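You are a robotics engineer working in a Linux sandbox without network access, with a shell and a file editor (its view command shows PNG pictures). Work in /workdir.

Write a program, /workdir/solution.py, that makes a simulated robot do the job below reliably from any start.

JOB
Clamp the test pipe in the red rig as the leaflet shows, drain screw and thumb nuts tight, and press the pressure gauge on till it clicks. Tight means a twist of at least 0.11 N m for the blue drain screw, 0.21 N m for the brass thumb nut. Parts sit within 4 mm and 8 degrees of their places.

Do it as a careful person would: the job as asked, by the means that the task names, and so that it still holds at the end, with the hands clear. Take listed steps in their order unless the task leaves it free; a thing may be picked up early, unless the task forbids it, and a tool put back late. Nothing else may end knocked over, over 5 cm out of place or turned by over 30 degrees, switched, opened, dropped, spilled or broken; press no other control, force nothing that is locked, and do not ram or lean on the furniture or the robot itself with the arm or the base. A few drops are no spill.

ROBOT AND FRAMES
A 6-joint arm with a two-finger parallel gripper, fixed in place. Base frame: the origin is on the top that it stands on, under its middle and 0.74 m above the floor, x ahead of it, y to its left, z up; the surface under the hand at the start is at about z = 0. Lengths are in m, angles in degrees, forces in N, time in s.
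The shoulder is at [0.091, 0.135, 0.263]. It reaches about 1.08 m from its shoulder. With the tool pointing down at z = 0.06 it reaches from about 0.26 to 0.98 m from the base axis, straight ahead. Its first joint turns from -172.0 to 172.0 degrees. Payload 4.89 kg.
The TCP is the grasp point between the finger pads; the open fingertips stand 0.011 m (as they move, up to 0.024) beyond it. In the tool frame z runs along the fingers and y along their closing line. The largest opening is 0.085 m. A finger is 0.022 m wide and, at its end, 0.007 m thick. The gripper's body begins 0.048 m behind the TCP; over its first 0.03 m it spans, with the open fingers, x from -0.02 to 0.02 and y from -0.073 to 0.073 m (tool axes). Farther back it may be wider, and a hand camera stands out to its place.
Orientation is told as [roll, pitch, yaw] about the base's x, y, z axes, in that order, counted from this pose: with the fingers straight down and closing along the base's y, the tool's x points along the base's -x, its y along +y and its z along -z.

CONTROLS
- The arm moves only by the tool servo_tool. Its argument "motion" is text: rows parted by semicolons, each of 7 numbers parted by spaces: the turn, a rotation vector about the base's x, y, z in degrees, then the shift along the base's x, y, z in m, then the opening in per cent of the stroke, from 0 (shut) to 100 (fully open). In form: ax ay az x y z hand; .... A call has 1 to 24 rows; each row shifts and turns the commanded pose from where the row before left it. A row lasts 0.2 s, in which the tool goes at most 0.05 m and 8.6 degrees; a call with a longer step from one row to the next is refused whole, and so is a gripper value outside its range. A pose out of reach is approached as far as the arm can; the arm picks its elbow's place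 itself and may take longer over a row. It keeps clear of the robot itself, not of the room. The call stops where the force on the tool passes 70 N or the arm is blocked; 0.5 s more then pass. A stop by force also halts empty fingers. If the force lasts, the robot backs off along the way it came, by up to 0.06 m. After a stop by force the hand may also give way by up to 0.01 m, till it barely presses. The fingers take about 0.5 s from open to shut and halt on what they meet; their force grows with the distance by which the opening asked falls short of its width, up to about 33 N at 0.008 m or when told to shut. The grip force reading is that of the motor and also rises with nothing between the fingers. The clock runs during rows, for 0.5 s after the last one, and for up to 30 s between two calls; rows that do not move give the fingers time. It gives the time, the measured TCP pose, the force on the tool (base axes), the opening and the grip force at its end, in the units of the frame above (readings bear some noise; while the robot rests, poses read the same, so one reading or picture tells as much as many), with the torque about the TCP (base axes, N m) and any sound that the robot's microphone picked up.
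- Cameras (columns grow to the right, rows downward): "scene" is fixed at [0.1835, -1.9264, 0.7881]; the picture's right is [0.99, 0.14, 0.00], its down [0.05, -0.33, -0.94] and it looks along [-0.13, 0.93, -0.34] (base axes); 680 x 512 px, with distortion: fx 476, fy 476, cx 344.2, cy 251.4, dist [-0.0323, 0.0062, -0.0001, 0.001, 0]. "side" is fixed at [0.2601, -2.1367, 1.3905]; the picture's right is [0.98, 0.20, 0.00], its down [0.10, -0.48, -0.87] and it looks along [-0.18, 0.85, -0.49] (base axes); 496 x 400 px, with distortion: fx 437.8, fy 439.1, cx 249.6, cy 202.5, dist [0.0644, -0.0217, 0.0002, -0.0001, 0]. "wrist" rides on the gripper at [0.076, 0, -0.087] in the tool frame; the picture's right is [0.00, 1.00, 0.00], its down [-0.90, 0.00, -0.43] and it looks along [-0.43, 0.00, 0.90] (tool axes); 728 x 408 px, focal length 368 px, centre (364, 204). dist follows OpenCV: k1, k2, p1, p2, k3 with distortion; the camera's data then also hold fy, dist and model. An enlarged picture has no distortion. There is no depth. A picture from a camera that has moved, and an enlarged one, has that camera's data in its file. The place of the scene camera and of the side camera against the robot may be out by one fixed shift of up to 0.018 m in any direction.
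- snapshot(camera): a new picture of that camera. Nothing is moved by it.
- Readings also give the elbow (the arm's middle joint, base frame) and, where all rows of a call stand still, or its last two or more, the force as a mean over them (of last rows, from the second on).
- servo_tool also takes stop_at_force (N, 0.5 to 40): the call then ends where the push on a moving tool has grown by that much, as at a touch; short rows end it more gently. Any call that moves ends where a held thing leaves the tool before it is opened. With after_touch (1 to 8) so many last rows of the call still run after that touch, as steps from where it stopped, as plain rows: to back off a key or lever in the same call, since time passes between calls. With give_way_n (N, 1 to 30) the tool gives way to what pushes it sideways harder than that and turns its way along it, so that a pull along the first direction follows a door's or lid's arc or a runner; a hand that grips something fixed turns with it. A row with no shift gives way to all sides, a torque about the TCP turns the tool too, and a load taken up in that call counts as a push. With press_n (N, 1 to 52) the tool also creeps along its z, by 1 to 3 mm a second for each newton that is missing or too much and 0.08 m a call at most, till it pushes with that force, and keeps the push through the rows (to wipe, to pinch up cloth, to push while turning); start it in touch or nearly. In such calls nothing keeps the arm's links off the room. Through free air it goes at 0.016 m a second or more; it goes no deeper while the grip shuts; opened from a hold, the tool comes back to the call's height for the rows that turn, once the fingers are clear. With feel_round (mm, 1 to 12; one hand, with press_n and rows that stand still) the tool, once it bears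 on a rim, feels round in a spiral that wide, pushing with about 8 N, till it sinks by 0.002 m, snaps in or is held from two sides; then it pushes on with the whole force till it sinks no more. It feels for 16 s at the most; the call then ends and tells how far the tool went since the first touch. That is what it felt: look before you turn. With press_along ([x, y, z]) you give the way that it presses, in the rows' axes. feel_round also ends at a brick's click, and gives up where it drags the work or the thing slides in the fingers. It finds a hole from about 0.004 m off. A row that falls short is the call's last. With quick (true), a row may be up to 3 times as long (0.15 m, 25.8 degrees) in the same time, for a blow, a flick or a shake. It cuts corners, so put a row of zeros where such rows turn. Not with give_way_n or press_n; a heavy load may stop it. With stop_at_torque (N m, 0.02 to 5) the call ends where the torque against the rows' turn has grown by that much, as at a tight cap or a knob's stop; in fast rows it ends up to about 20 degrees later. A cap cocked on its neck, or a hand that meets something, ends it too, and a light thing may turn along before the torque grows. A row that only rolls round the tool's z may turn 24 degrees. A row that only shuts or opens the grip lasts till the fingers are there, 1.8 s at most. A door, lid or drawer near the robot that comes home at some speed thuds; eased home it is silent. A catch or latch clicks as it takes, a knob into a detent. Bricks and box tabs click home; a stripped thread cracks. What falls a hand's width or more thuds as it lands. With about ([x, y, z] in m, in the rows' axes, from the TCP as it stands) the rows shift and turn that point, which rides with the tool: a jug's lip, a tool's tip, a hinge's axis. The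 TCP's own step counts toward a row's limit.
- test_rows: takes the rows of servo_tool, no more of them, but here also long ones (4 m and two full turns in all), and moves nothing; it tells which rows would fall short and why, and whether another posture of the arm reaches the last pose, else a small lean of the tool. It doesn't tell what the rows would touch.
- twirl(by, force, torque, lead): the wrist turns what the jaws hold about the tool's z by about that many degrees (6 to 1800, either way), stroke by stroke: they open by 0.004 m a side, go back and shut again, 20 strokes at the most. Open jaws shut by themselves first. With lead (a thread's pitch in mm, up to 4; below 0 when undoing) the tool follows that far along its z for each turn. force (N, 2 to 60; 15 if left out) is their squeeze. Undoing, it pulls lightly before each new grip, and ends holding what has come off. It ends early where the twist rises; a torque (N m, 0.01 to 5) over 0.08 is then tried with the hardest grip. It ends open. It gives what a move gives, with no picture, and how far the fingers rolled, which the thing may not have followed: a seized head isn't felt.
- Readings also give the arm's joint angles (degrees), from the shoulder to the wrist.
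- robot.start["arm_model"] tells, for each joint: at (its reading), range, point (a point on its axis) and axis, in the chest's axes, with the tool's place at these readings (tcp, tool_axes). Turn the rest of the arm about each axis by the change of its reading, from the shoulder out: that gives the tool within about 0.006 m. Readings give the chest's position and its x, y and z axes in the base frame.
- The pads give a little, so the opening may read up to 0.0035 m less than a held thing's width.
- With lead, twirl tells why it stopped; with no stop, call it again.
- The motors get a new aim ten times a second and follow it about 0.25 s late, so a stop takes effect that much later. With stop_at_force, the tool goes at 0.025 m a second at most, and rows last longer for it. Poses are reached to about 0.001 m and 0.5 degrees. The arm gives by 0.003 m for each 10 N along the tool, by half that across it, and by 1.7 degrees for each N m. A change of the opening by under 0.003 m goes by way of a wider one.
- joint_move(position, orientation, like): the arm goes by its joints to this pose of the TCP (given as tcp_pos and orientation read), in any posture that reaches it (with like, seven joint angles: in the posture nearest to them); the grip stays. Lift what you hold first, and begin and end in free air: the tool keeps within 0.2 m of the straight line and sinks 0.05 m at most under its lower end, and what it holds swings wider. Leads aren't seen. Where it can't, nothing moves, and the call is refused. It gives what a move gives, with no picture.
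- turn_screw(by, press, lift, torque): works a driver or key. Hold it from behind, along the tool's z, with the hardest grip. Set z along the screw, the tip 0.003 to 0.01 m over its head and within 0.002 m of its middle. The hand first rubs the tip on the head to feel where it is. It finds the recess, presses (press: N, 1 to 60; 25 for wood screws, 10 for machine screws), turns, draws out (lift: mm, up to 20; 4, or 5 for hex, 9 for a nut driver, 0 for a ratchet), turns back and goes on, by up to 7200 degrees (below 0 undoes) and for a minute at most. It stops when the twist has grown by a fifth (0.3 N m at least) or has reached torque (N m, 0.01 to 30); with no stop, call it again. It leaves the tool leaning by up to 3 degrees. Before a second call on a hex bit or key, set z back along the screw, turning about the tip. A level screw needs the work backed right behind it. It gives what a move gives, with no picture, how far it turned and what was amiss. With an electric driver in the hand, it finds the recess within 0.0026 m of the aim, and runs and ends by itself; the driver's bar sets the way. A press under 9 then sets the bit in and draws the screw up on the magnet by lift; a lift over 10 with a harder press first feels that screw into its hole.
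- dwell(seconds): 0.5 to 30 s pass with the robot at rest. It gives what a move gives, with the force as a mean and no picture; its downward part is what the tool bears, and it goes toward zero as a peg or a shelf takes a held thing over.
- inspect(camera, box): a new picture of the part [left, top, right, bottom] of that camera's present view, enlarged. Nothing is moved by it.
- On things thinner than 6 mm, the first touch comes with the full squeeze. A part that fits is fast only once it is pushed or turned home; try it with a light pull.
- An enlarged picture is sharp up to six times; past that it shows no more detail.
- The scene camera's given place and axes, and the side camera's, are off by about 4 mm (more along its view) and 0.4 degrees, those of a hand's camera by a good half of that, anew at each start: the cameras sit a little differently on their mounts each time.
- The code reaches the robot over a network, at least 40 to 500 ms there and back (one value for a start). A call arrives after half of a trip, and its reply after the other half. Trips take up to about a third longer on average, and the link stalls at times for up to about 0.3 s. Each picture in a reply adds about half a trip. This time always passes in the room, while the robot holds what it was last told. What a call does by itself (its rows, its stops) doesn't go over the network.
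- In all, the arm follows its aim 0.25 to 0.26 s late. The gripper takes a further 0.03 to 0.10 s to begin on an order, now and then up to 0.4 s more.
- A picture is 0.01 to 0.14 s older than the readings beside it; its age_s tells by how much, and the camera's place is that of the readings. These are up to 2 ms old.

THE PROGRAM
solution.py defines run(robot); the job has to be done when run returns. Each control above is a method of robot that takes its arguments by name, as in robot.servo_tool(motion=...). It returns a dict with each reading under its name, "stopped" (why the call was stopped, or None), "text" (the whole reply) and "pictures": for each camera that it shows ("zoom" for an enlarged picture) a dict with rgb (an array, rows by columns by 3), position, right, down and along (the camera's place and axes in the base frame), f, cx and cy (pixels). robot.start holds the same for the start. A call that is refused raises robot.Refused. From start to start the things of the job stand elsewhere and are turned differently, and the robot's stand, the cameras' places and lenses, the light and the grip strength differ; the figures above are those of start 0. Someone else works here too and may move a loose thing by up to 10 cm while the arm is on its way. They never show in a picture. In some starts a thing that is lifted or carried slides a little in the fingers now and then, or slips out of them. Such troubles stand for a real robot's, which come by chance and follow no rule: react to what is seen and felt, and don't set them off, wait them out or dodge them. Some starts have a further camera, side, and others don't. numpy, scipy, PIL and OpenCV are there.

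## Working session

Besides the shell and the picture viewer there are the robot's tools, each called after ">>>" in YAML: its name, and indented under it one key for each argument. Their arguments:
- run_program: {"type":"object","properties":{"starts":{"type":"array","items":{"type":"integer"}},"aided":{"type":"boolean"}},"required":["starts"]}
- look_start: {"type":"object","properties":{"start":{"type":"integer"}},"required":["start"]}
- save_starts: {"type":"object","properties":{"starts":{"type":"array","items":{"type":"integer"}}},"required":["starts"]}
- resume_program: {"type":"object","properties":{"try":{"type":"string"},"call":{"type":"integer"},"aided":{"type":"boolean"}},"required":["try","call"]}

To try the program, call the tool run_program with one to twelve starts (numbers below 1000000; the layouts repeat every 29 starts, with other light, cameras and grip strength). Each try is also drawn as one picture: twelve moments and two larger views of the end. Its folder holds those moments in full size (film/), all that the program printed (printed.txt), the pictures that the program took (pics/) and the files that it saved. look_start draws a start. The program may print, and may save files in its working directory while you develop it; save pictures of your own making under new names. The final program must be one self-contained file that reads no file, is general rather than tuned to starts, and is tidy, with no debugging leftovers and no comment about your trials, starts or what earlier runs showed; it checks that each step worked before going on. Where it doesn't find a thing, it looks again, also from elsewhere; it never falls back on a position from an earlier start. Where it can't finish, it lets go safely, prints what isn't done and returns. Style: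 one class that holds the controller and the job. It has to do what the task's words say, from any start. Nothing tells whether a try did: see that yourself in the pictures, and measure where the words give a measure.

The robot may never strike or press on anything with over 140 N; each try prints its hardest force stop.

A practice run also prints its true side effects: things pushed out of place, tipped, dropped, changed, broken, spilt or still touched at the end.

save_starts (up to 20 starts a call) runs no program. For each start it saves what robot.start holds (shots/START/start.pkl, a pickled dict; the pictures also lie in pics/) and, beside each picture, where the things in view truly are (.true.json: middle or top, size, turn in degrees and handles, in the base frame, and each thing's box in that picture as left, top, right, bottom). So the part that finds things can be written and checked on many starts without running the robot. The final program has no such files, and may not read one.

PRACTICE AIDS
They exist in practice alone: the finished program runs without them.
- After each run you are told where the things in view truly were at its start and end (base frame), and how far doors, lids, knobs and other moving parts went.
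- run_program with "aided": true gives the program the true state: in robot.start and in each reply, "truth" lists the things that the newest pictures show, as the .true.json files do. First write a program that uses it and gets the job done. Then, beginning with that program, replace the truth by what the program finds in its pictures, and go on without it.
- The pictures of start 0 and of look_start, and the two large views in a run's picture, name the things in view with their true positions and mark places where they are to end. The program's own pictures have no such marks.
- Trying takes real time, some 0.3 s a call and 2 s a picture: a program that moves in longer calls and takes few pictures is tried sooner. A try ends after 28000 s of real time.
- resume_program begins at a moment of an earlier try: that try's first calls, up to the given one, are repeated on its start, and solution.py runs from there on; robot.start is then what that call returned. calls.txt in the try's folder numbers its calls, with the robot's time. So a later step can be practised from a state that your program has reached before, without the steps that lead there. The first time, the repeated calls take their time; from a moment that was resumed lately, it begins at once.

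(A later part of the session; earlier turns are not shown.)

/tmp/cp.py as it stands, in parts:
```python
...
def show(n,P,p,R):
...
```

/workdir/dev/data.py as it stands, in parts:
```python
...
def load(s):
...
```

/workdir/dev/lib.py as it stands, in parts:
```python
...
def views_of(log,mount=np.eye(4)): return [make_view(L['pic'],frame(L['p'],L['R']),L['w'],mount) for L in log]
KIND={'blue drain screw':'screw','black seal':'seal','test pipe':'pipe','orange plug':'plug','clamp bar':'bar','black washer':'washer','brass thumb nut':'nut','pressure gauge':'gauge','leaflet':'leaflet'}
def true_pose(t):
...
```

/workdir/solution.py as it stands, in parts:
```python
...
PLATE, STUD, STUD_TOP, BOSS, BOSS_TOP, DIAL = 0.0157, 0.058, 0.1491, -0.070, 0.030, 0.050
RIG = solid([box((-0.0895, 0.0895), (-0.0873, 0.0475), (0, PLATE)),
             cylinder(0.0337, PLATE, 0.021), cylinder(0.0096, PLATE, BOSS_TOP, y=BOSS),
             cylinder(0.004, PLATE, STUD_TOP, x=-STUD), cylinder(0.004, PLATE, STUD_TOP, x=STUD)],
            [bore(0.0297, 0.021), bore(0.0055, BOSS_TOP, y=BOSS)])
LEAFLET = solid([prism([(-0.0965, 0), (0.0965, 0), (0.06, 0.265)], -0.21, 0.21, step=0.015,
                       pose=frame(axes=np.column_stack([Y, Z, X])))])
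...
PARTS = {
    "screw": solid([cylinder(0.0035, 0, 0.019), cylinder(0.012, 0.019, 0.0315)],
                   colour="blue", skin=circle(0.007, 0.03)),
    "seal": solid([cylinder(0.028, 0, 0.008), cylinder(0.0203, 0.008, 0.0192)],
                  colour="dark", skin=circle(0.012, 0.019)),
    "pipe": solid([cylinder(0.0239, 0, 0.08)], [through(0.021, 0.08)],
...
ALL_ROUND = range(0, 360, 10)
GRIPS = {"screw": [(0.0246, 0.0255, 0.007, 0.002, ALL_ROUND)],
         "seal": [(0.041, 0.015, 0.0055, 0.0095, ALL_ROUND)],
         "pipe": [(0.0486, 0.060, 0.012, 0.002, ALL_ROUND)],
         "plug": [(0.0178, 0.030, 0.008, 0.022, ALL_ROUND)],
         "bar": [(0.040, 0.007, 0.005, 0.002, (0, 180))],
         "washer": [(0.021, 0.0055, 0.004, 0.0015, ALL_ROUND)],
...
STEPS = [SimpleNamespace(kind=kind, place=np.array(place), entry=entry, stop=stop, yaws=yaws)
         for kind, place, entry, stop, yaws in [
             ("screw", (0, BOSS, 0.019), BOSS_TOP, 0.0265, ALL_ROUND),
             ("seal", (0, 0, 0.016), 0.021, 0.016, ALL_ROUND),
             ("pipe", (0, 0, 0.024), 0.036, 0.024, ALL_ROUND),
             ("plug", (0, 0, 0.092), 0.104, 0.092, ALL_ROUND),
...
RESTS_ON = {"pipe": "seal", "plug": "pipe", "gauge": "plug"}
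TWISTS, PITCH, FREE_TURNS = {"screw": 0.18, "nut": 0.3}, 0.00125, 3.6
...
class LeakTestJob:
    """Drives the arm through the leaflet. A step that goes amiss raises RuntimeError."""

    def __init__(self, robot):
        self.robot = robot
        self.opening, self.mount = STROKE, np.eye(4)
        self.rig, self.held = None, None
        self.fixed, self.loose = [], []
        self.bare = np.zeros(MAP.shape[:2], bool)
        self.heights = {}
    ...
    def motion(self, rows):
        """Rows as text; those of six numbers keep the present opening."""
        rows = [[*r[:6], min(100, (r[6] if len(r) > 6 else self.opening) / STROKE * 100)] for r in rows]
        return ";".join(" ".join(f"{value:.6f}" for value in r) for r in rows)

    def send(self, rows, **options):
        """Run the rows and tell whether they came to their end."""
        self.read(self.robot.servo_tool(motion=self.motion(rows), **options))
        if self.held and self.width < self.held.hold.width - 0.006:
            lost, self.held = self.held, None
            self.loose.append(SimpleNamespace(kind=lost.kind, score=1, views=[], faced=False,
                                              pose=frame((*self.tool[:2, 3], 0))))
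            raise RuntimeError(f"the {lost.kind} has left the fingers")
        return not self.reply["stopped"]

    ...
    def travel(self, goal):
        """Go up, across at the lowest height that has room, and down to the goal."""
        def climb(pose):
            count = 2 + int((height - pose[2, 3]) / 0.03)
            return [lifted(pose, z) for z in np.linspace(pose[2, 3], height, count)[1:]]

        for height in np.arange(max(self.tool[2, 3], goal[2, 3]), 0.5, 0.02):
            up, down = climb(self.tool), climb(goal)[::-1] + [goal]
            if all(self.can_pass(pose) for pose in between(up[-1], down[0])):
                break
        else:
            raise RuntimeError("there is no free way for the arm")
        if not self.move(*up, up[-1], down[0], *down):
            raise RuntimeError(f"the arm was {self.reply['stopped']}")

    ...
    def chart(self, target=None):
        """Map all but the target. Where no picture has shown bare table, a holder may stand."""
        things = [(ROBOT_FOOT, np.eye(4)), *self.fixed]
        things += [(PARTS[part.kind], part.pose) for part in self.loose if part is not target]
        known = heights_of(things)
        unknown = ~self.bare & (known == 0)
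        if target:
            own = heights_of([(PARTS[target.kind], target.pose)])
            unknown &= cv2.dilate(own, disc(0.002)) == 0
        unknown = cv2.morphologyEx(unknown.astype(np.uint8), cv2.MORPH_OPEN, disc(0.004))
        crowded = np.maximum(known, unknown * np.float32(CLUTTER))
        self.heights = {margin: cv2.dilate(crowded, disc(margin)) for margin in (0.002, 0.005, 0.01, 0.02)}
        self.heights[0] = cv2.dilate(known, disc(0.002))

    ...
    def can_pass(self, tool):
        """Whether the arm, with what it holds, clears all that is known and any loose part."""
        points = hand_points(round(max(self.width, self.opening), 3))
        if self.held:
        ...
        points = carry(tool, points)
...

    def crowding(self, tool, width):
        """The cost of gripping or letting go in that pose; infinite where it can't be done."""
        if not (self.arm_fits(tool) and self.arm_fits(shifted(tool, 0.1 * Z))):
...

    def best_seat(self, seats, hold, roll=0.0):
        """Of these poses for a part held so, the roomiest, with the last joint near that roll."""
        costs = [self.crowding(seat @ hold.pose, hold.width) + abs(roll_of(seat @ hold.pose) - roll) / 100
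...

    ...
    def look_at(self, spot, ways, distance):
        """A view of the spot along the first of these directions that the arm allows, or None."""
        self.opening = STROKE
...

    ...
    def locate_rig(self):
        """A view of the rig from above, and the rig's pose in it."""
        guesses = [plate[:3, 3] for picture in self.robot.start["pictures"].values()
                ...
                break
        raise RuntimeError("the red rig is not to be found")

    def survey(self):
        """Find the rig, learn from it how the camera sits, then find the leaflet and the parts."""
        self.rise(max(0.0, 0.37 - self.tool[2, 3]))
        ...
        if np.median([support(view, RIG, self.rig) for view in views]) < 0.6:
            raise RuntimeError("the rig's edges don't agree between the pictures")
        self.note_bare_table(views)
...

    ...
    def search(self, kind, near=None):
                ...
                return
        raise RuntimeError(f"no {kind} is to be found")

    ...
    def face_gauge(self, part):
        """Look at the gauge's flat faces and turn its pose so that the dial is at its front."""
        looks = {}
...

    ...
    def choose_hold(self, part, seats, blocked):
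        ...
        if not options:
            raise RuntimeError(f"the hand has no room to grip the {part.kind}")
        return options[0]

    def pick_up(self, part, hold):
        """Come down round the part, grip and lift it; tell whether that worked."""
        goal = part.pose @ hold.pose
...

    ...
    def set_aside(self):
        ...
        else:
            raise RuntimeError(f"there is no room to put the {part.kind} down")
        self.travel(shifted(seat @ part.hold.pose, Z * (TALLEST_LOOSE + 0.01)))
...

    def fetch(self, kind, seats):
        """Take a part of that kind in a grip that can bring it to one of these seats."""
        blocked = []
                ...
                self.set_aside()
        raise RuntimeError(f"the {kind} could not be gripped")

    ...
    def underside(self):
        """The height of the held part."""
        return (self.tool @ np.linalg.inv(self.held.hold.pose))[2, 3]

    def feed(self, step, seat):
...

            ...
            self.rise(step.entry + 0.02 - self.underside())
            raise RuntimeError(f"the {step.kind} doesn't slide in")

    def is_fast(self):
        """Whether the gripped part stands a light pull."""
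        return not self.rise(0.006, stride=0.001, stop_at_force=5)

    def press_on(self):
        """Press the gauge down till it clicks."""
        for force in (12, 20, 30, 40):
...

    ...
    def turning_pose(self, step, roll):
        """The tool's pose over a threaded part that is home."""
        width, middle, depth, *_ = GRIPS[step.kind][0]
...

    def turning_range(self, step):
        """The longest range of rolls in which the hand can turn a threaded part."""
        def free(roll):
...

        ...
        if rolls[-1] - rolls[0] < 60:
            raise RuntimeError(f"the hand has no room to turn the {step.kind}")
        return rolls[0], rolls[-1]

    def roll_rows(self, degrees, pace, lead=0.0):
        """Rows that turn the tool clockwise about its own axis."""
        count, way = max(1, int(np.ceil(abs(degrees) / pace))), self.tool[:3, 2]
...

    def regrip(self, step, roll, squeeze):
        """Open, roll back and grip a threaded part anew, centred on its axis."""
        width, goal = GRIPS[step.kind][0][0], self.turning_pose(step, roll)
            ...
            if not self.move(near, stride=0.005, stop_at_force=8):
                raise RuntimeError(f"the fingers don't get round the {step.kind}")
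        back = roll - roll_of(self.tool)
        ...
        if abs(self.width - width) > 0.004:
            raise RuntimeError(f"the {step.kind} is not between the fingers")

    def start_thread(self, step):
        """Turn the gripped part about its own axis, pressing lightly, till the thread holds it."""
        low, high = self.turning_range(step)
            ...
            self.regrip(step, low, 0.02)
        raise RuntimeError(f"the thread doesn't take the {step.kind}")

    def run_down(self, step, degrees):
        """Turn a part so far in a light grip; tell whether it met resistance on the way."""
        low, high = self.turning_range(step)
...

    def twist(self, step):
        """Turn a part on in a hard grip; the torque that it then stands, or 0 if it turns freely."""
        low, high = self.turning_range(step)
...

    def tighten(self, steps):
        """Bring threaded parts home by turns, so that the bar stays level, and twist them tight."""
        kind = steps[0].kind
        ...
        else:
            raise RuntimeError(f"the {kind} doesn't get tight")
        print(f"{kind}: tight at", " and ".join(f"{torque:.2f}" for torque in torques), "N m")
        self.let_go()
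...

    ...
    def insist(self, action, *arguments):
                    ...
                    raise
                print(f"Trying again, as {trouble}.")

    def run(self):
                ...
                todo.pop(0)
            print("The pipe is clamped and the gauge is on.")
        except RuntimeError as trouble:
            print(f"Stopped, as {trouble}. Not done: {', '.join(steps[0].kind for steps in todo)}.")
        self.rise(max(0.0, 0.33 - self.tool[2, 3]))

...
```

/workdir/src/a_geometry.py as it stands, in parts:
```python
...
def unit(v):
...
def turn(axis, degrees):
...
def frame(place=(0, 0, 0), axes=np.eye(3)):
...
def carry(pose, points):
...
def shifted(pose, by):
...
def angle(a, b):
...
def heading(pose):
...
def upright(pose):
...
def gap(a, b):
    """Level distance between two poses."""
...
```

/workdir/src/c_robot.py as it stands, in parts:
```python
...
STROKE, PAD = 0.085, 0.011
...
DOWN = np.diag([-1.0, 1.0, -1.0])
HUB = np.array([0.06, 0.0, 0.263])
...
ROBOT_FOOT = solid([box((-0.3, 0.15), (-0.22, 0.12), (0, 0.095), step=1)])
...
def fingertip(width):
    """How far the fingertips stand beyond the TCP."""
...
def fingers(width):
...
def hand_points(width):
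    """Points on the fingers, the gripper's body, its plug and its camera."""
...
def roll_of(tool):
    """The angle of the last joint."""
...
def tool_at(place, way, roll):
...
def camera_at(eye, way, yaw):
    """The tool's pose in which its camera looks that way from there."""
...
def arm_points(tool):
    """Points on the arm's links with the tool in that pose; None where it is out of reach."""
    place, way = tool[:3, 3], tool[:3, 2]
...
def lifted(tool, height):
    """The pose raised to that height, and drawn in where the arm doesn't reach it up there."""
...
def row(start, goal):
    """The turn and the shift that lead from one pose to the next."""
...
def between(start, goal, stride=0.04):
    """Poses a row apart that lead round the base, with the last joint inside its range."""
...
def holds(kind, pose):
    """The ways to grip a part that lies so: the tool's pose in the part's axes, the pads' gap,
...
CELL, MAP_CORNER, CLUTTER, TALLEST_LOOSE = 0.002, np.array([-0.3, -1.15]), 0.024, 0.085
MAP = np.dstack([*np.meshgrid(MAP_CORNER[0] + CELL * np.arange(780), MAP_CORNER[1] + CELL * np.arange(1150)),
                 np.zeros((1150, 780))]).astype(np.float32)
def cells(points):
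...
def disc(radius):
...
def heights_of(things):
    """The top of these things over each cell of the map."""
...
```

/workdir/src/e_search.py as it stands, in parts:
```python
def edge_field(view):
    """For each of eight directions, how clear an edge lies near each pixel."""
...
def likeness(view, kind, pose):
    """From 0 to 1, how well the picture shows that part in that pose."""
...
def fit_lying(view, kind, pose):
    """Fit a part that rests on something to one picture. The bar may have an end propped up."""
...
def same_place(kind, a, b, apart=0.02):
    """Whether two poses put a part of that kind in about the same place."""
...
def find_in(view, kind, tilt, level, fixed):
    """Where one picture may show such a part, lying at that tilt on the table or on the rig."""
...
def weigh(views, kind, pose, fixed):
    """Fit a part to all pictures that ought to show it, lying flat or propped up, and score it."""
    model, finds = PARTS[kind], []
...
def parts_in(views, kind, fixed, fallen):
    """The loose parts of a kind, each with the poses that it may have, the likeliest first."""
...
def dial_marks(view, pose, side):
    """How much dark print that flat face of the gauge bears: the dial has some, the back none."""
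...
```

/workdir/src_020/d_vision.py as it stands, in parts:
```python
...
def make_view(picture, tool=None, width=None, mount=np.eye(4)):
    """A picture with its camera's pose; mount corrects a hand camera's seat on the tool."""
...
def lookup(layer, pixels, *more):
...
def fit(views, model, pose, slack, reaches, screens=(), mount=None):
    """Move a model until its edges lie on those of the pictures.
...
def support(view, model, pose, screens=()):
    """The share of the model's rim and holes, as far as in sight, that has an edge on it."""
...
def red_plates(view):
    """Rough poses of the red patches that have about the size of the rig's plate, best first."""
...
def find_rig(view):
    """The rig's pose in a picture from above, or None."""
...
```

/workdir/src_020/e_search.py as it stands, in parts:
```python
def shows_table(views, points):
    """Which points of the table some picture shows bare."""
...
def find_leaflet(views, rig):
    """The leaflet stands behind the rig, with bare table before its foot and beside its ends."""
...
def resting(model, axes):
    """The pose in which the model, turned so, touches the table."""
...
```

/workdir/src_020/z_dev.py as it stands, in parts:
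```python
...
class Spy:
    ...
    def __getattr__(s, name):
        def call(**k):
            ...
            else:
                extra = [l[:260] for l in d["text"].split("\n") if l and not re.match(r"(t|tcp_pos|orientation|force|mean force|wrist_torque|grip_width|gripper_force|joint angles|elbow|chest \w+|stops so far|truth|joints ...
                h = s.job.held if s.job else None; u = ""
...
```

```bash
cd /workdir; python3 - <<'E'
old=open('src_020/e_search.py').read(); head=old[:old.index('def edge_field')]
s=open('src/e_search.py').read(); open('src/e_search.py','w').write(head+s)
E
cat > src/f_job.py <<'E'


# ---------------------------------------------------------------- the job

STILL = np.zeros(6)
PLAY = 0.014


class LeakTestJob:
    """Drives the arm through the leaflet. A step that goes amiss raises RuntimeError."""

    def __init__(self, robot):
        self.robot = robot
        self.opening, self.mount = STROKE, np.eye(4)
        self.rig, self.held, self.latched = None, None, False
        self.fixed, self.loose, self.last_seen = [], [], {}
        self.bare = np.zeros(MAP.shape[:2], bool)
        self.heights = {}
        self.read(robot.start)

    # ------------------------------------------------------------ moving

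    def read(self, reply):
        self.reply, self.width = reply, reply["grip_width"]
        self.tool = frame(reply["tcp_pos"],
                          Rotation.from_euler("xyz", reply["orientation"], degrees=True).as_matrix() @ DOWN)
        heard = " ".join(re.findall(r"heard: (.*)", reply["text"]))
        for sound in re.findall(r"snap|click|pop", heard):
            self.latched = sound != "pop"

    def motion(self, rows):
        """Rows as text; those of six numbers keep the present opening."""
        rows = [[*r[:6], min(100, (r[6] if len(r) > 6 else self.opening) / STROKE * 100)] for r in rows]
        return ";".join(" ".join(f"{value:.6f}" for value in r) for r in rows)

    def send(self, rows, **options):
        """Run the rows and tell whether they came to their end."""
        try:
            self.read(self.robot.servo_tool(motion=self.motion(rows), **options))
        except self.robot.Refused as refusal:
            raise RuntimeError(f"a move was refused: {refusal}") from refusal
        if self.held and self.width < self.held.hold.width - 0.006:
            kind, self.held = self.held.kind, None
            self.last_seen[kind] = self.tool[:3, 3]
            raise RuntimeError(f"the {kind} has left the fingers")
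        return not self.reply["stopped"] and "out of reach" not in self.reply["text"]

    def follow(self, poses, **options):
        for first in range(0, len(poses), 24):
            path = [self.tool, *poses[first:first + 24]]
            if not self.send([row(a, b) for a, b in zip(path, path[1:])], **options):
                return False
        return True

    def path(self, *goals, stride=0.042):
        return [pose for a, b in zip((self.tool, *goals), goals) for pose in between(a, b, stride)]

    def move(self, *goals, stride=0.042, **options):
        return self.follow(self.path(*goals, stride=stride), **options)

    def rise(self, height, **options):
        return self.move(shifted(self.tool, Z * height), **options)

    def set_fingers(self, opening):
        self.opening = opening
        self.send([STILL])

    def reaches(self, *goals):
        """Whether the arm can go through these poses without meeting itself or a joint's end."""
        poses = self.path(*goals)
        poses = [self.tool, *poses[::-int(np.ceil(len(poses) / 24))][::-1]]
        try:
            rows = [row(a, b) for a, b in zip(poses, poses[1:])]
            return "would fall short" not in self.robot.test_rows(motion=self.motion(rows))
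        except self.robot.Refused:
            return False

    def travel(self, goal, *later):
        """Go up, across at the lowest height that has room, and down to the goal.

        Tells whether there is such a way, and one on to the later poses.
        """
        def climb(pose):
            count = 2 + int((height - pose[2, 3]) / 0.03)
            return [lifted(pose, z) for z in np.linspace(pose[2, 3], height, count)[1:]]

        for height in np.arange(max(self.tool[2, 3], goal[2, 3]), 0.5, 0.02):
            up, down = climb(self.tool), climb(goal)[::-1] + [goal]
            if all(map(self.can_pass, between(up[-1], down[0]))) and self.reaches(*up, *down, *later):
                if not self.move(*up, up[-1], down[0], *down):
                    raise RuntimeError("the arm was stopped on its way")
                return True
        return False

    # ------------------------------------------------------------ room for the arm

    def chart(self, target=None):
        """Map all but the target. Where no picture has shown bare table, a holder may stand."""
        things = [(ROBOT_FOOT, np.eye(4)), *self.fixed]
        things += [(PARTS[part.kind], part.pose) for part in self.loose if part is not target]
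        known = heights_of(things)
        unknown = ~self.bare & (known == 0)
        if target:
            own = heights_of([(PARTS[target.kind], target.pose)])
            unknown &= cv2.dilate(own, disc(0.002)) == 0
        unknown = cv2.morphologyEx(unknown.astype(np.uint8), cv2.MORPH_OPEN, disc(0.004))
        crowded = np.maximum(known, unknown * np.float32(CLUTTER))
        self.heights = {margin: cv2.dilate(crowded, disc(margin)) for margin in (0.002, 0.005, 0.01, 0.02)}
        self.heights[0] = cv2.dilate(known, disc(0.002))

    def headroom(self, points, margin):
        return (points[:, 2] - lookup(self.heights[margin], cells(points))).min()

    def arm_fits(self, tool):
        arm = arm_points(tool)
        return arm is not None and self.headroom(arm, 0.02) > 0.005

    def can_pass(self, tool):
        """Whether the arm, with what it holds, clears all that is known and any loose part."""
        points = hand_points(round(max(self.width, self.opening), 3))
        if self.held:
            points = np.vstack([points, carry(np.linalg.inv(self.held.hold.pose),
                                              PARTS[self.held.kind].edges[:, :3])])
        points = carry(tool, points)
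        return (self.arm_fits(tool) and points[:, 2].min() > TALLEST_LOOSE
                and self.headroom(points, 0.02) > 0.015)

    def crowding(self, tool, width):
        """The cost of gripping or letting go in that pose; infinite where it can't be done."""
        points = carry(tool, np.vstack([hand_points(width), hand_points(min(width + PLAY, STROKE))]))
        if self.headroom(points, 0) <= 0 or not (self.arm_fits(tool) and self.arm_fits(shifted(tool, 0.1 * Z))):
            return np.inf
        for margin, cost in ((0.02, 0), (0.01, 0.3), (0.005, 1), (0.002, 3)):
            if self.headroom(points, margin) > 0:
                return cost
        return 12 + 2 * (points[:, 2] < lookup(self.heights[0.002], cells(points))).sum() ** 0.5

    def best_seat(self, seats, hold, roll=0.0):
        """Of these poses for a part held so, the roomiest, with the last joint near that roll."""
        costs = [self.crowding(seat @ hold.pose, hold.width) + abs(roll_of(seat @ hold.pose) - roll) / 100
                 for seat in seats]
        return seats[np.argmin(costs)] if min(costs) < np.inf else None

    # ------------------------------------------------------------ looking

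    def look(self):
        picture = self.robot.snapshot(camera="wrist")["pictures"]["wrist"]
        return make_view(picture, self.tool, self.width, self.mount)

    def note_bare_table(self, views):
        for view in views:
            near = np.linalg.norm(MAP - view.pose[:3, 3], axis=2) < 0.65
            self.bare[near] |= shows_table([view], MAP[near])

    def look_at(self, spot, ways, distance):
        """A view of the spot along the first of these directions that the arm allows, or None."""
        self.opening = STROKE
        self.chart()
        for way in ways:
            poses = [camera_at(spot - distance * way, way, yaw) for yaw in range(5, 360, 15)]
            poses = [pose for pose in poses if self.can_pass(pose)]
            if poses and self.travel(min(poses, key=lambda pose: abs(roll_of(pose)))):
                view = self.look()
                self.note_bare_table([view])
                return view
        return None

    def look_over(self, spots, distance, slant=0):
        """Views of these spots on the table, at that slant or as near to it as may be."""
        views = []
        for spot in spots:
            out = unit((spot - HUB) * (1, 1, 0))
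            ways = [unit(np.tan(np.radians(slant + more)) * out - Z) for more in (0, 15, -15, 30, -30, 45)]
            views.append(self.look_at(spot * (1, 1, 0), ways, distance))
        return [view for view in views if view]

    def locate_rig(self):
        """A view of the rig from above, and the rig's pose in it."""
        guesses = [plate[:3, 3] for picture in self.robot.start["pictures"].values()
                   for plate in red_plates(make_view(picture))]
        guesses += [turn(Z, yaw) @ X * 0.6 for yaw in (-35, 0, 35, -70, 70, -105, 105)]
        for _ in range(14):
            spot = guesses.pop(0) * (1, 1, 0)
            pose = camera_at(spot + 0.48 * Z, -Z, np.degrees(np.arctan2(*(HUB - spot)[1::-1])))
            if arm_points(pose) is not None and self.move(pose):
                view = self.look()
                rig = find_rig(view)
                if rig is not None:
                    return view, frame((*rig[:2, 3], 0), turn(Z, heading(rig)))
                guesses[:0] = [plate[:3, 3] for plate in red_plates(view) if gap(plate, frame(spot)) > 0.05]
            if not guesses:
                break
        raise RuntimeError("the red rig is not to be found")

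    def survey(self):
        """Find the rig, learn from it how the camera sits, then find the leaflet and the parts."""
        self.rise(max(0.0, 0.37 - self.tool[2, 3]))
        view, rig = self.locate_rig()
        views = [view]
        for roll in (-135, -45, 45, 135):
            self.move(tool_at(carry(rig, (0, -0.02, 0.25)), -Z, roll))
            views.append(self.look())
        self.rig = fit(views, RIG, rig, (0.02, 0.02, 0.0001, 0.01, 0.01, 5),
                       (0.008, 0.006, 0.004, 0.003, 0.002, 0.0015, 0.001, 0.001), mount=self.mount)
        if np.median([support(view, RIG, self.rig) for view in views]) < 0.6:
            raise RuntimeError("the rig's edges don't agree between the pictures")
        self.note_bare_table(views)
        self.fixed = [(RIG, self.rig), (LEAFLET, find_leaflet(views, self.rig))]
        views += self.look_over(carry(self.rig, [(x, y, 0) for x, y in
                                                 ((-0.28, 0.1), (-0.28, -0.1), (0.28, -0.1), (0.28, 0.1))]), 0.46)
        self.fixed[1] = (LEAFLET, find_leaflet(views, self.rig))
        for kind in PARTS:
            self.remember(views, kind, fallen=False)

    def remember(self, views, kind, fallen):
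        """Note the parts of that kind that the views show."""
        for part in parts_in(views, kind, self.fixed, fallen):
            self.loose = [old for old in self.loose if old.kind != kind or not same_place(kind, old.pose, part.pose)]
            self.loose.append(part)

    def forget(self, part):
        self.loose = [other for other in self.loose if other is not part]
        self.last_seen[part.kind] = part.pose[:3, 3]

    def look_round(self, kind, spot, views=()):
        """Look for parts of that kind, however they lie, from two sides of a spot."""
        views = [*views, *self.look_over([spot], 0.33, -12), *self.look_over([spot], 0.33, 20)]
        self.remember(views, kind, fallen=True)

    def find(self, kind):
        """The likeliest known part of that kind; if none is known, the table is searched."""
        near = self.last_seen.get(kind, self.rig[:3, 3])
        spots = carry(self.rig, [(x, y, 0) for x in (-0.5, -0.25, 0, 0.25, 0.5) for y in (-0.3, -0.1, 0.12)])
        for spot in [near, *sorted(spots, key=lambda spot: np.linalg.norm(spot - near)), near, None]:
            known = [part for part in self.loose if part.kind == kind]
            if known:
                return max(known, key=lambda part: part.score)
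            if spot is not None:
                self.look_round(kind, spot)
        raise RuntimeError(f"no {kind} is to be found")

    def confirm(self, part):
        """Fit the part anew with a picture from close by; tell whether it is still there."""
        view = self.look()
        self.note_bare_table([view])
        best = max((weigh([*part.views, view], part.kind, pose, self.fixed) for pose in part.poses),
                   key=lambda find: find.score)
        pose = fit([view], PARTS[part.kind], best.pose, (0.01, 0.01, 0.0002, 0.1, 0.1, 10), (0.003, 0.002, 0.001))
        if likeness(view, part.kind, pose) < 0.3:
            self.forget(part)
            self.look_round(part.kind, part.pose[:3, 3], [view])
            return False
        part.pose, part.poses, part.views = pose, [pose], best.views
        return True

    def face_gauge(self, part):
        """Look at the gauge's flat faces and turn its pose so that the dial is at its front."""
        marks = {-1: 0.02, 1: 0.02}
        for side in marks:
            ways = [unit(turn(Z, swing) @ part.pose[:3, 1] * -side - Z * steep)
                    for steep in (1, 1.5) for swing in (0, -25, 25, -45, 45)]
            view = self.look_at(carry(part.pose, DIAL * Z), ways, 0.26)
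            if view:
                pose = fit_lying(view, "gauge", part.pose)
                if support(view, PARTS["gauge"], pose) > 0.4:
                    marks[side] = dial_marks(view, pose, side)
                    part.views = [*part.views, view]
        if marks[1] > marks[-1]:
            part.pose = part.pose @ frame(axes=turn(Z, 180))
        part.faced = abs(marks[1] - marks[-1]) > 0.01
        if part.faced:
            part.poses = [part.pose]

    # ------------------------------------------------------------ taking a part

    def choose_hold(self, part, seats, roll, blocked):
        """The best way to grip the part, with the seat that it can go to held so, or None."""
        self.chart(part)
        options = []
        for hold in holds(part.kind, part.pose):
            tool = part.pose @ hold.pose
            failures = sum(gap(old, tool) < 0.01 and np.linalg.norm(row(old, tool)[:3]) < 25 for old in blocked)
            hold.cost = (self.crowding(tool, hold.width) + hold.lean / 6 + hold.offset * 40 + 6 * failures
                         + 4 * (hold.width != GRIPS[part.kind][0][0]) + abs(roll_of(tool) - roll_of(self.tool)) / 400)
            hold.seat = None
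            options += [hold] * int(hold.cost < np.inf)
        if not options:
            raise RuntimeError(f"the hand has no room to grip the {part.kind}")
        options = sorted(options, key=lambda hold: hold.cost)[:40]
        for hold in takewhile(lambda hold: hold.cost < options[0].cost + 6, options):
            if (hold.lean < 25 and hold.offset < 0.03 and hold.width == GRIPS[part.kind][0][0]
                    and (part.kind != "gauge" or part.faced)):
                hold.seat = self.best_seat(seats, hold, roll)
                if hold.seat is not None:
                    return hold
        return options[0]

    def hover(self, goal):
        """Bring the open hand over a grip's pose; tell whether the arm gets there and down."""
        self.opening = STROKE
        return self.travel(shifted(goal, Z * max(0.125 - goal[2, 3], 0.07)), goal)

    def pick_up(self, part, hold):
        """Come down round the part, grip and lift it; tell whether that worked."""
        goal = part.pose @ hold.pose
        self.opening = min(hold.width + PLAY, STROKE)
        self.move(shifted(goal, Z * (self.tool[2, 3] - goal[2, 3])))
        touched = not self.move(goal, stride=0.005, stop_at_force=5)
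        above = self.tool[2, 3] - goal[2, 3]
        if touched and above > 0.002:
            self.rise(0.09)
            return False
        if touched or above < -0.001:
            self.rise(max(-above, 0.002 * touched))
        self.set_fingers(0)
        if abs(self.width - hold.width) > 0.004:
            self.set_fingers(min(hold.width + PLAY, STROKE))
            self.rise(0.09)
            return False
        miss = (goal[:3, 3] - self.tool[:3, 3]) @ self.tool[:3, :3]
        hold.pose = hold.pose @ frame(-miss * (1, 0, 1))
        self.forget(part)
        self.held, part.hold = part, hold
        if not self.rise(0.012, stride=0.005, stop_at_force=15):
            self.loose.append(part)
            self.let_go()
            return False
        return True

    def let_go(self):
        self.held = None
        self.set_fingers(min(self.width + PLAY, STROKE))
        self.rise(0.07)
        self.set_fingers(STROKE)

    def measure_hold(self):
        """Fit the held part in the tool's axes: it may sit askew or have slid down."""
        view, model, hold = self.look(), PARTS[self.held.kind], self.held.hold
        view.pose, view.tool = np.linalg.inv(self.tool) @ view.pose, np.eye(4)
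        view.screens = [(fingers(self.width), view.tool)]
        slack = (0.0012, 0.0003, 0.0012, 0.5, 5 if self.held.kind == "bar" else 1.5, 0.5)
        fits = []
        for slide in (0, 0.003, 0.0055, 0.008, 0.0105):
            pose = shifted(np.linalg.inv(hold.pose), -slide * self.tool[2, :3])
            pose = fit([view], model, pose, slack, (0.003, 0.002, 0.001, 0.001))
            fits.append((support(view, model, pose) - 0.07 * (slide > 0), pose))
        score, pose = max(fits, key=lambda entry: entry[0])
        if score > 0.45:
            hold.pose = np.linalg.inv(pose)

    def resting_places(self):
        """Poses for the held part on bare patches of the table, as upright as the hand can set it."""
        kind, hold = self.held.kind, self.held.hold
        room = CELL * cv2.distanceTransform((self.heights[0.002] == 0).astype(np.uint8), cv2.DIST_L2, 3)
        spots = MAP[::10, ::10].reshape(-1, 3).astype(float)
        worth = (np.minimum(lookup(room, cells(spots)), 0.11)
                 - 0.03 * np.linalg.norm(spots - self.tool[:3, 3], axis=1)
                 - np.maximum(abs(np.linalg.norm(spots - HUB * (1, 1, 0), axis=1) - 0.58) - 0.16, 0))
        hinge = unit(np.cross(hold.pose[:3, 2], -Z) + 1e-3 * hold.pose[:3, 1])
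        for tilt in [*range(0, RIGHTS_ITSELF.get(kind, 0) + 1, 5), *FALLEN[kind]]:
            rest = resting(PARTS[kind], turn(hinge, tilt))
            dip = -carry(rest @ hold.pose, hand_points(hold.width))[:, 2].min()
            rest = shifted(rest, Z * np.clip(dip + 0.001, 0, 0.003))
            for spot in spots[np.argsort(-worth)[:24:3]] if dip < 0.002 else ():
                seat = self.best_seat([frame(spot, turn(Z, yaw)) @ rest for yaw in ALL_ROUND], hold)
                if seat is not None:
                    yield seat

    def set_aside(self):
        """Put the held part down where it can be gripped from above."""
        part = self.held
        self.chart()
        for seat in self.resting_places():
            if self.travel(shifted(seat @ part.hold.pose, Z * (TALLEST_LOOSE + 0.01)), seat @ part.hold.pose):
                break
        else:
            raise RuntimeError(f"there is no room to put the {part.kind} down")
        self.measure_hold()
        self.move(shifted(seat @ part.hold.pose, 0.015 * Z))
        self.move(shifted(seat @ part.hold.pose, -0.006 * Z), stride=0.002, stop_at_force=3)
        self.let_go()
        if angle(seat[:3, 2], Z) < 1:
            part.pose, part.poses, part.views, part.score = seat, [seat], [], 1
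            self.loose.append(part)
        else:
            self.look_round(part.kind, seat[:3, 3])

    def fetch(self, kind, seats, roll):
        """Take a part of that kind in a grip that can bring it to one of these seats."""
        blocked = []
        for _ in range(14):
            part = self.find(kind)
            if kind == "gauge" and upright(part.pose) and not part.faced:
                self.face_gauge(part)
            goal = part.pose @ self.choose_hold(part, seats, roll, blocked).pose
            if not self.hover(goal):
                blocked.append(goal)
                continue
            if not self.confirm(part):
                continue
            hold = self.choose_hold(part, seats, roll, blocked)
            goal = part.pose @ hold.pose
            lined_up = np.linalg.norm(row(self.tool, goal)[:3]) < 25 or self.hover(goal)
            if not (lined_up and self.pick_up(part, hold)):
                blocked.append(goal)
            elif hold.seat is None:
                self.set_aside()
            else:
                return
        raise RuntimeError(f"the {kind} could not be gripped")

    # ------------------------------------------------------------ fitting a part

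    def underside(self):
        """The height of the held part."""
        return (self.tool @ np.linalg.inv(self.held.hold.pose))[2, 3]

    def feed(self, step):
        """Line the held part up over its seat, let it slide in and tell whether it is down."""
        def at(height):
            return shifted(hold.seat @ hold.pose, Z * (height - hold.seat[2, 3]))

        def down():
            return self.latched or self.underside() < step.stop + 0.0025

        hold, push = self.held.hold, 4 if step.kind == "washer" else 8
        if not self.travel(at(step.entry + 0.022)):
            raise RuntimeError(f"there is no way to bring the {step.kind} to the rig")
        self.measure_hold()
        self.move(at(step.entry + 0.008))
        self.latched = False
        self.move(at(step.stop - 0.003), stride=0.003, stop_at_force=push)
        if not down():
            self.send([STILL] * 12, press_n=6, give_way_n=2, press_along=[0, 0, -1])
        if not down() and step.kind != "screw" and self.underside() > step.entry - 0.003:
            self.send([STILL] * 12, press_n=8, feel_round=3, press_along=[0, 0, -1])
        if not down() and self.underside() < step.entry - 0.003:
            self.rise(step.stop - 0.003 - self.underside(), stride=0.003, stop_at_force=push)
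        return down()

    def back_off(self, step, trouble):
        self.send([STILL] * 4, give_way_n=1)
        self.rise(step.entry + 0.022 - self.underside(), stride=0.01)
        raise RuntimeError(f"the {step.kind} {trouble}")

    def press_on(self, step):
        """Press the gauge down till it clicks."""
        for force in (10, 15, 20, 28):
            if self.latched:
                return
            self.send([STILL] * 10, press_n=force, give_way_n=2, press_along=[0, 0, -1])
        if not self.latched:
            self.back_off(step, "doesn't click on")

    def sits(self, step, seat):
        """The part's pose, if a picture from here or from elsewhere shows it at its seat."""
        model = PARTS[step.kind]
        for side in (None, 0, 120, 240):
            view = self.look() if side is None else self.look_at(
                seat[:3, 3], [unit(turn(Z, side + swing) @ self.rig[:3, 1] - 2 * Z) for swing in (0, -30, 30)], 0.24)
            if view:
                pose = fit([view], model, seat, (0.001, 0.001, 0.001, 1, 1, 3), (0.003, 0.002, 0.001), self.fixed)
                if support(view, model, pose, self.fixed) > 0.45 and np.linalg.norm(row(seat, pose)[3:]) < 0.0035:
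                    return pose
        return None

    def fit_part(self, step):
        """Bring a part to its place; a threaded one is started and turned part of the way."""
        place = carry(self.rig, step.place)
        if step.kind in RESTS_ON:
            place[:2] = next(pose for model, pose in self.fixed if model is PARTS[RESTS_ON[step.kind]])[:2, 3]
        self.chart()
        if self.held and self.held.hold.seat is None:
            self.set_aside()
        if not self.held:
            self.fetch(step.kind, [frame(place, self.rig[:3, :3] @ turn(Z, yaw)) for yaw in step.yaws],
                       self.turning_range(step)[0] if step.kind in TWISTS else 0)
            self.chart()
        part, seat = self.held, self.held.hold.seat
        down = self.feed(step)
        if step.kind in TWISTS:
            self.start_thread(step)
            self.run_down(step, FREE_TURNS * 360)
            self.let_go()
            self.fixed.append((PARTS[step.kind], shifted(seat, 0.004 * Z)))
            return
        if step.kind == "gauge":
            self.press_on(step)
        elif not down:
            self.back_off(step, "doesn't slide in")
        self.let_go()
        pose = self.sits(step, seat)
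        if pose is None or (step.kind == "gauge" and not self.latched):
            part.pose, part.poses, part.views = seat, [seat], []
            self.loose.append(part)
            raise RuntimeError(f"the {step.kind} doesn't sit right")
        self.fixed.append((PARTS[step.kind], pose))

    # ------------------------------------------------------------ threads

    def turning_pose(self, step, roll):
        """The tool's pose over a threaded part that is home."""
        width, middle, depth, *_ = GRIPS[step.kind][0]
        return tool_at(carry(self.rig, step.place + Z * (middle - depth + fingertip(width))), -Z, roll)

    def turning_range(self, step):
        """The longest range of rolls in which the hand can turn a threaded part."""
        def free(roll):
            return self.crowding(self.turning_pose(step, roll), GRIPS[step.kind][0][0]) <= 1

        rolls = max((list(run) for ok, run in groupby(range(-165, 166, 5), free) if ok), key=len, default=[0])
        if rolls[-1] - rolls[0] < 60:
            raise RuntimeError(f"the hand has no room to turn the {step.kind}")
        return rolls[0], rolls[-1]

    def roll_rows(self, degrees, pace, lead=0.0):
        """Rows that turn the tool clockwise about its own axis."""
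        count, way = max(1, int(np.ceil(abs(degrees) / pace))), self.tool[:3, 2]
        return [np.concatenate([way * degrees, way * lead * degrees / 360]) / count] * count

    def regrip(self, step, roll, squeeze):
        """Open, roll back and grip a threaded part anew, centred on its axis."""
        width, goal = GRIPS[step.kind][0][0], self.turning_pose(step, roll)
        self.held, self.opening = None, width + 0.012
        if angle(self.tool[:3, 2], -Z) > 3 or np.linalg.norm(goal[:3, 3] - self.tool[:3, 3]) > 0.012:
            self.send([STILL])
            near = self.turning_pose(step, np.clip(roll_of(self.tool), *self.turning_range(step)))
            if not (self.travel(shifted(near, 0.025 * Z)) and self.move(near, stride=0.005, stop_at_force=8)):
                raise RuntimeError(f"the fingers don't get round the {step.kind}")
        back = roll - roll_of(self.tool)
        centring = row(self.tool @ frame(axes=turn(Z, back)), goal)
        rows = [[*r, self.opening] for r in [STILL, *self.roll_rows(back, 23), centring, STILL]]
        self.opening = width - squeeze
        self.send(rows + [STILL])
        if abs(self.width - width) > 0.004:
            self.let_go()
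            raise RuntimeError(f"the {step.kind} is not between the fingers")

    def is_fast(self):
        """Whether the gripped part stands a light pull."""
        self.rise(0.0005)
        return not self.rise(0.006, stride=0.001, stop_at_force=5)

    def start_thread(self, step):
        """Turn the gripped part about its own axis, pressing lightly, till the thread holds it."""
        low, high = self.turning_range(step)
        axis, width = frame(carry(self.rig, step.place)), GRIPS[step.kind][0][0]
        for _ in range(4):
            poses = [axis @ frame(axes=turn(Z, -roll)) @ np.linalg.inv(axis) @ self.tool
                     for roll in np.arange(7, min(high - roll_of(self.tool), 168), 7)]
            self.follow(list(takewhile(lambda pose: self.crowding(pose, width) <= 3, poses)),
                        press_n=4, press_along=[0, 0, -1])
            on_top = self.held and self.underside() > step.stop + 0.0025
            if self.is_fast():
                return
            if on_top:
                self.back_off(step, "doesn't enter its thread")
            self.rise(-0.009, stride=0.002, stop_at_force=4)
            self.regrip(step, low, 0.02)
        raise RuntimeError(f"the thread doesn't take the {step.kind}")

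    def run_down(self, step, degrees):
        """Turn a part so far in a light grip; tell whether it met resistance on the way."""
        low, high = self.turning_range(step)
        count = int(np.ceil(degrees / (high - low)))
        for _ in range(count):
            self.regrip(step, low, 0.005)
            self.send(self.roll_rows(degrees / count, 23, PITCH), stop_at_torque=0.1)
            if "torque" in (self.reply["stopped"] or ""):
                return True
        return False

    def twist(self, step):
        """Turn a part on in a hard grip; the torque that it then stands, or 0 if it turns freely."""
        low, high = self.turning_range(step)
        self.regrip(step, low, 0.02)
        if self.send(self.roll_rows(min(high - low - 40, 96), 4, PITCH), stop_at_torque=TWISTS[step.kind]):
            return 0.0
        for _ in range(12):
            self.send(self.roll_rows(3, 1.5))
            torque = self.reply["wrist_torque"][2]
            if torque > TWISTS[step.kind]:
                self.read(self.robot.dwell(seconds=0.5))
                torque = (torque + self.reply["wrist_torque"][2]) / 2
                if torque > TWISTS[step.kind]:
                    break
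        return torque

    def tighten(self, steps):
        """Bring threaded parts home by turns, so that the bar stays level, and twist them tight."""
        kind = steps[0].kind
        self.fixed = [thing for thing in self.fixed if thing[0] is not PARTS[kind]]
        self.chart()
        snug = [False] * len(steps)
        for _ in range(8):
            snug = [done or self.run_down(step, 320) for step, done in zip(steps, snug)]
        torques = []
        for step in steps * 10:
            torques.append(self.twist(step))
            if len(torques) > len(steps) and min(torques[-len(steps) - 1:]) > TWISTS[kind]:
                break
        else:
            raise RuntimeError(f"the {kind} doesn't get tight")
        self.let_go()
        seats = [frame(carry(self.rig, step.place)) for step in steps]
        if any(self.sits(step, seat) is None for step, seat in zip(steps, seats)):
            raise RuntimeError(f"the {kind} is not all the way down")
        self.fixed += [(PARTS[kind], seat) for seat in seats]
        print(f"{kind}: tight at", " and ".join(f"{torque:.2f}" for torque in torques[-len(steps):]), "N m")

    # ------------------------------------------------------------ the whole job

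    def insist(self, action, *arguments, tries=5):
        for tries_left in reversed(range(tries)):
            try:
                return action(*arguments)
            except RuntimeError as trouble:
                if not tries_left:
                    raise
                print(f"Trying again, as {trouble}.")

    def stand_down(self):
        """Put down what the hand still holds and lift the open hand clear."""
        if self.held:
            self.set_aside()
        self.set_fingers(min(self.width + PLAY, STROKE))
        self.move(lifted(self.tool, max(self.tool[2, 3], 0.33)))

    def run(self):
        todo = [list(steps) for _, steps in groupby(STEPS, lambda step: step.kind)]
        try:
            self.insist(self.survey, tries=2)
            while todo:
                for step in todo[0]:
                    self.insist(self.fit_part, step)
                if todo[0][0].kind in TWISTS:
                    self.insist(self.tighten, todo[0], tries=3)
                todo.pop(0)
            print("The pipe is clamped and the gauge is on.")
        except RuntimeError as trouble:
            print(f"Stopped, as {trouble}. Not done: {', '.join(steps[0].kind for steps in todo)}.")
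        try:
            self.insist(self.stand_down, tries=2)
        except RuntimeError as trouble:
            print(f"The hand is not clear, as {trouble}.")


def run(robot):
    LeakTestJob(robot).run()
E
cat > dev/t7.py <<'E'
from lib import *
RG=pickle.load(open('/workdir/data/rigs.pkl','rb'))
for s in map(int,sys.argv[1:]):
    log,T=load(s); rig,mount=RG[s]; V=views_of(log,mount); t0=time.time()
    leaf=pickle.load(open(f'/workdir/data/surv{s}.pkl','rb'))[0]; out=[]
    for k in PARTS:
        F=parts_in(V[:7],k,[(RIG,rig),(LEAFLET,leaf)],False)
        tp=[true_pose(t) for t in T if KIND[t['name']]==k]; o=''
        for f in F[:len(tp)+2]:
            e=min(np.linalg.norm(f.pose[:3,3]-p[:3,3]) for p in tp)
            o+=('+' if e<0.012 else '-')+'%.0f'%(100*f.score)+('(%.0f)'%(e*1e3) if 0.0025<e<0.012 else '')
        out.append(k+o)
    print(s,' '.join(out),'%.0fs'%(time.time()-t0),flush=True)
E
export OMP_NUM_THREADS=1 OPENBLAS_NUM_THREADS=1; cd dev; python3 t7.py 0 1 2 4 5 6 8 11 > /tmp/a.txt 2>&1 & python3 t7.py 12 14 15 16 17 18 21 27 > /tmp/b.txt 2>&1; wait; cat /tmp/a.txt /tmp/b.txt
```

```text
0 screw+55 seal+68 pipe+83 plug+63 bar+79 washer+86+82 nut+67+62 gauge+60 10s
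1 screw+63 seal+85 pipe+80 plug+59 bar+73 washer+84+79 nut+86+81 gauge+37(5) 11s
2 screw+71 seal+82 pipe+83 plug+66 bar+71-31-29 washer+86+82 nut+83+69 gauge+40 11s
4 screw+49 seal+89 pipe+79 plug+69 bar+85 washer+86 nut+50+43 gauge+27(5) 9s
5 screw+60 seal+86 pipe+80 plug+68 bar+85 washer+83+82 nut+84+75 gauge 8s
6 screw+54 seal+86 pipe+83 plug+69 bar+74 washer+81+76 nut+81+75 gauge+44 8s
8 screw+55 seal+80 pipe+81 plug+71 bar+86 washer+85+79 nut+70+61 gauge+43 9s
11 screw+53 seal+87 pipe+55 plug+68 bar+80 washer+77+73 nut+82+81 gauge+61 10s
12 screw+52 seal+83 pipe+59 plug+52 bar+83 washer+78+72 nut+79+70 gauge+69 11s
14 screw+67 seal+84 pipe+67 plug+71 bar+61 washer+68+54 nut+69+69 gauge+57 10s
15 screw+69 seal+81 pipe+51 plug+67 bar+86 washer+78+58 nut+84+83 gauge+50 8s
16 screw+62 seal+76 pipe+83 plug+60 bar+77 washer+83+75 nut+74+59 gauge+46 8s
17 screw+57 seal+83 pipe+61 plug+62 bar+82 washer+86+75 nut+81+31 gauge+36 8s
18 screw+71 seal+88 pipe plug+59 bar+64 washer+75+72 nut+79+61 gauge+52 9s
21 screw+65 seal+82 pipe+60 plug+56 bar+69(3) washer+70 nut+79+75 gauge+53 8s
27 screw+73 seal+86 pipe+76 plug+66 bar+81-37 washer+87+59 nut+81+54 gauge+71 9s
```

```bash
cd /workdir/dev; export OMP_NUM_THREADS=1 OPENBLAS_NUM_THREADS=1; cat > t16.py <<'E'
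from lib import *
RG=pickle.load(open('/workdir/data/rigs.pkl','rb'))
for s,k in ((5,'gauge'),(18,'pipe'),(4,'gauge'),(17,'nut'),(1,'gauge')):
    log,T=load(s); rig,mount=RG[s]; V=views_of(log,mount)[:7]
    leaf=pickle.load(open(f'/workdir/data/surv{s}.pkl','rb'))[0]; fx=[(RIG,rig),(LEAFLET,leaf)]
    print(s,k,[(t['centre'],t['yaw']) for t in T if KIND[t['name']]==k])
    for t in T:
        if KIND[t['name']]==k:
            p=true_pose(t); f=weigh(V,k,p,fx); print('  truth-start',round(f.score,2),(f.pose[:3,3]*1e3).round(1),[(round(likeness(v,k,f.pose),2),round(support(v,PARTS[k],f.pose),2)) for v in f.views])
    for i,v in enumerate(V): print('   ',i,[((f.pose[:3,3]*1e3).round(0),round(heading(f.pose)),round(f.score,2)) for f in find_in(v,k,0,0,fx)],end='')
    print()
E
python3 t16.py 2>&1 | sed 's/np.float64//g; s/array//g'
```

```text
5 gauge [([0.711, -0.8, 0.039], 27.0)]
  truth-start 0.0 [ 711. -800.    0.] []
    0 [(([ 411., -718.,   -0.]), 26, (0.26)), (([ 489., -679.,   -0.]), 28, (0.25))]    1 []    2 []    3 []    4 [(([ 496., -649.,   -0.]), 117, (0.26))]    5 []    6 []
18 pipe [([0.359, -0.076, 0.04], 132.0)]
  truth-start 0.0 [359. -76.   0.] []
    0 []    1 []    2 []    3 []    4 []    5 []    6 []
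4 gauge [([0.444, -0.511, 0.039], 59.0)]
  truth-start 0.28 [ 444.1 -510.9    0. ] [((0.36), (0.71)), ((0.38), (0.76))]
    0 [(([ 443., -511.,    0.]), 58, (0.47)), (([ 719., -392.,   -0.]), 132, (0.35))]    1 []    2 [(([ 717., -392.,    0.]), 135, (0.3))]    3 [(([ 760., -323.,   -0.]), 46, (0.31))]    4 [(([ 708., -379.,   -0.]), 134, (0.43)), (([ 449., -504.,    0.]), 61, (0.43)), (([ 456., -489.,    0.]), 59, (0.27))]    5 [(([ 450., -504.,    0.]), 62, (0.34))]    6 [(([ 444., -511.,    0.]), 59, (0.41)), (([ 720., -394.,    0.]), 140, (0.3))]
17 nut [([0.185, -0.12, 0.008], 31.0), ([0.459, -0.39, 0.008], 133.0)]
  truth-start 0.32 [ 184.7 -120.8    0. ] [((0.52), (0.82))]
  truth-start 0.8 [ 458.3 -390.9    0. ] [((0.83), (0.86)), ((0.92), (0.92)), ((0.9), (0.9)), ((0.94), (0.94)), ((0.92), (0.92))]
    0 [(([ 458., -391.,   -0.]), -1, (0.81))]    1 [(([ 458., -391.,   -0.]), 0, (0.94)), (([ 185., -121.,   -0.]), 0, (0.51)), (([ 266., -280.,   -0.]), 0, (0.28))]    2 [(([ 458., -391.,   -0.]), 0, (0.96))]    3 [(([ 458., -391.,   -0.]), 0, (0.98))]    4 []    5 [(([ 458., -391.,   -0.]), -1, (0.94))]    6 []
1 gauge [([0.411, -0.371, 0.043], -120.0)]
  truth-start 0.41 [ 410.7 -370.9    4.5] [((0.51), (0.64)), ((0.49), (0.66)), ((0.49), (0.77)), ((0.41), (0.56))]
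    0 [(([ 411., -370.,    0.]), 61, (0.53)), (([ 582., -324.,    0.]), 47, (0.37))]    1 [(([ 412., -372.,    0.]), 63, (0.44))]    2 [(([ 410., -373.,   -0.]), 63, (0.45)), (([ 469., -408.,   -0.]), 44, (0.33))]    3 [(([ 413., -370.,    0.]), 62, (0.45))]    4 []    5 [(([ 411., -369.,    0.]), 56, (0.49)), (([ 491., -391.,    0.]), 60, (0.31))]    6 []
```

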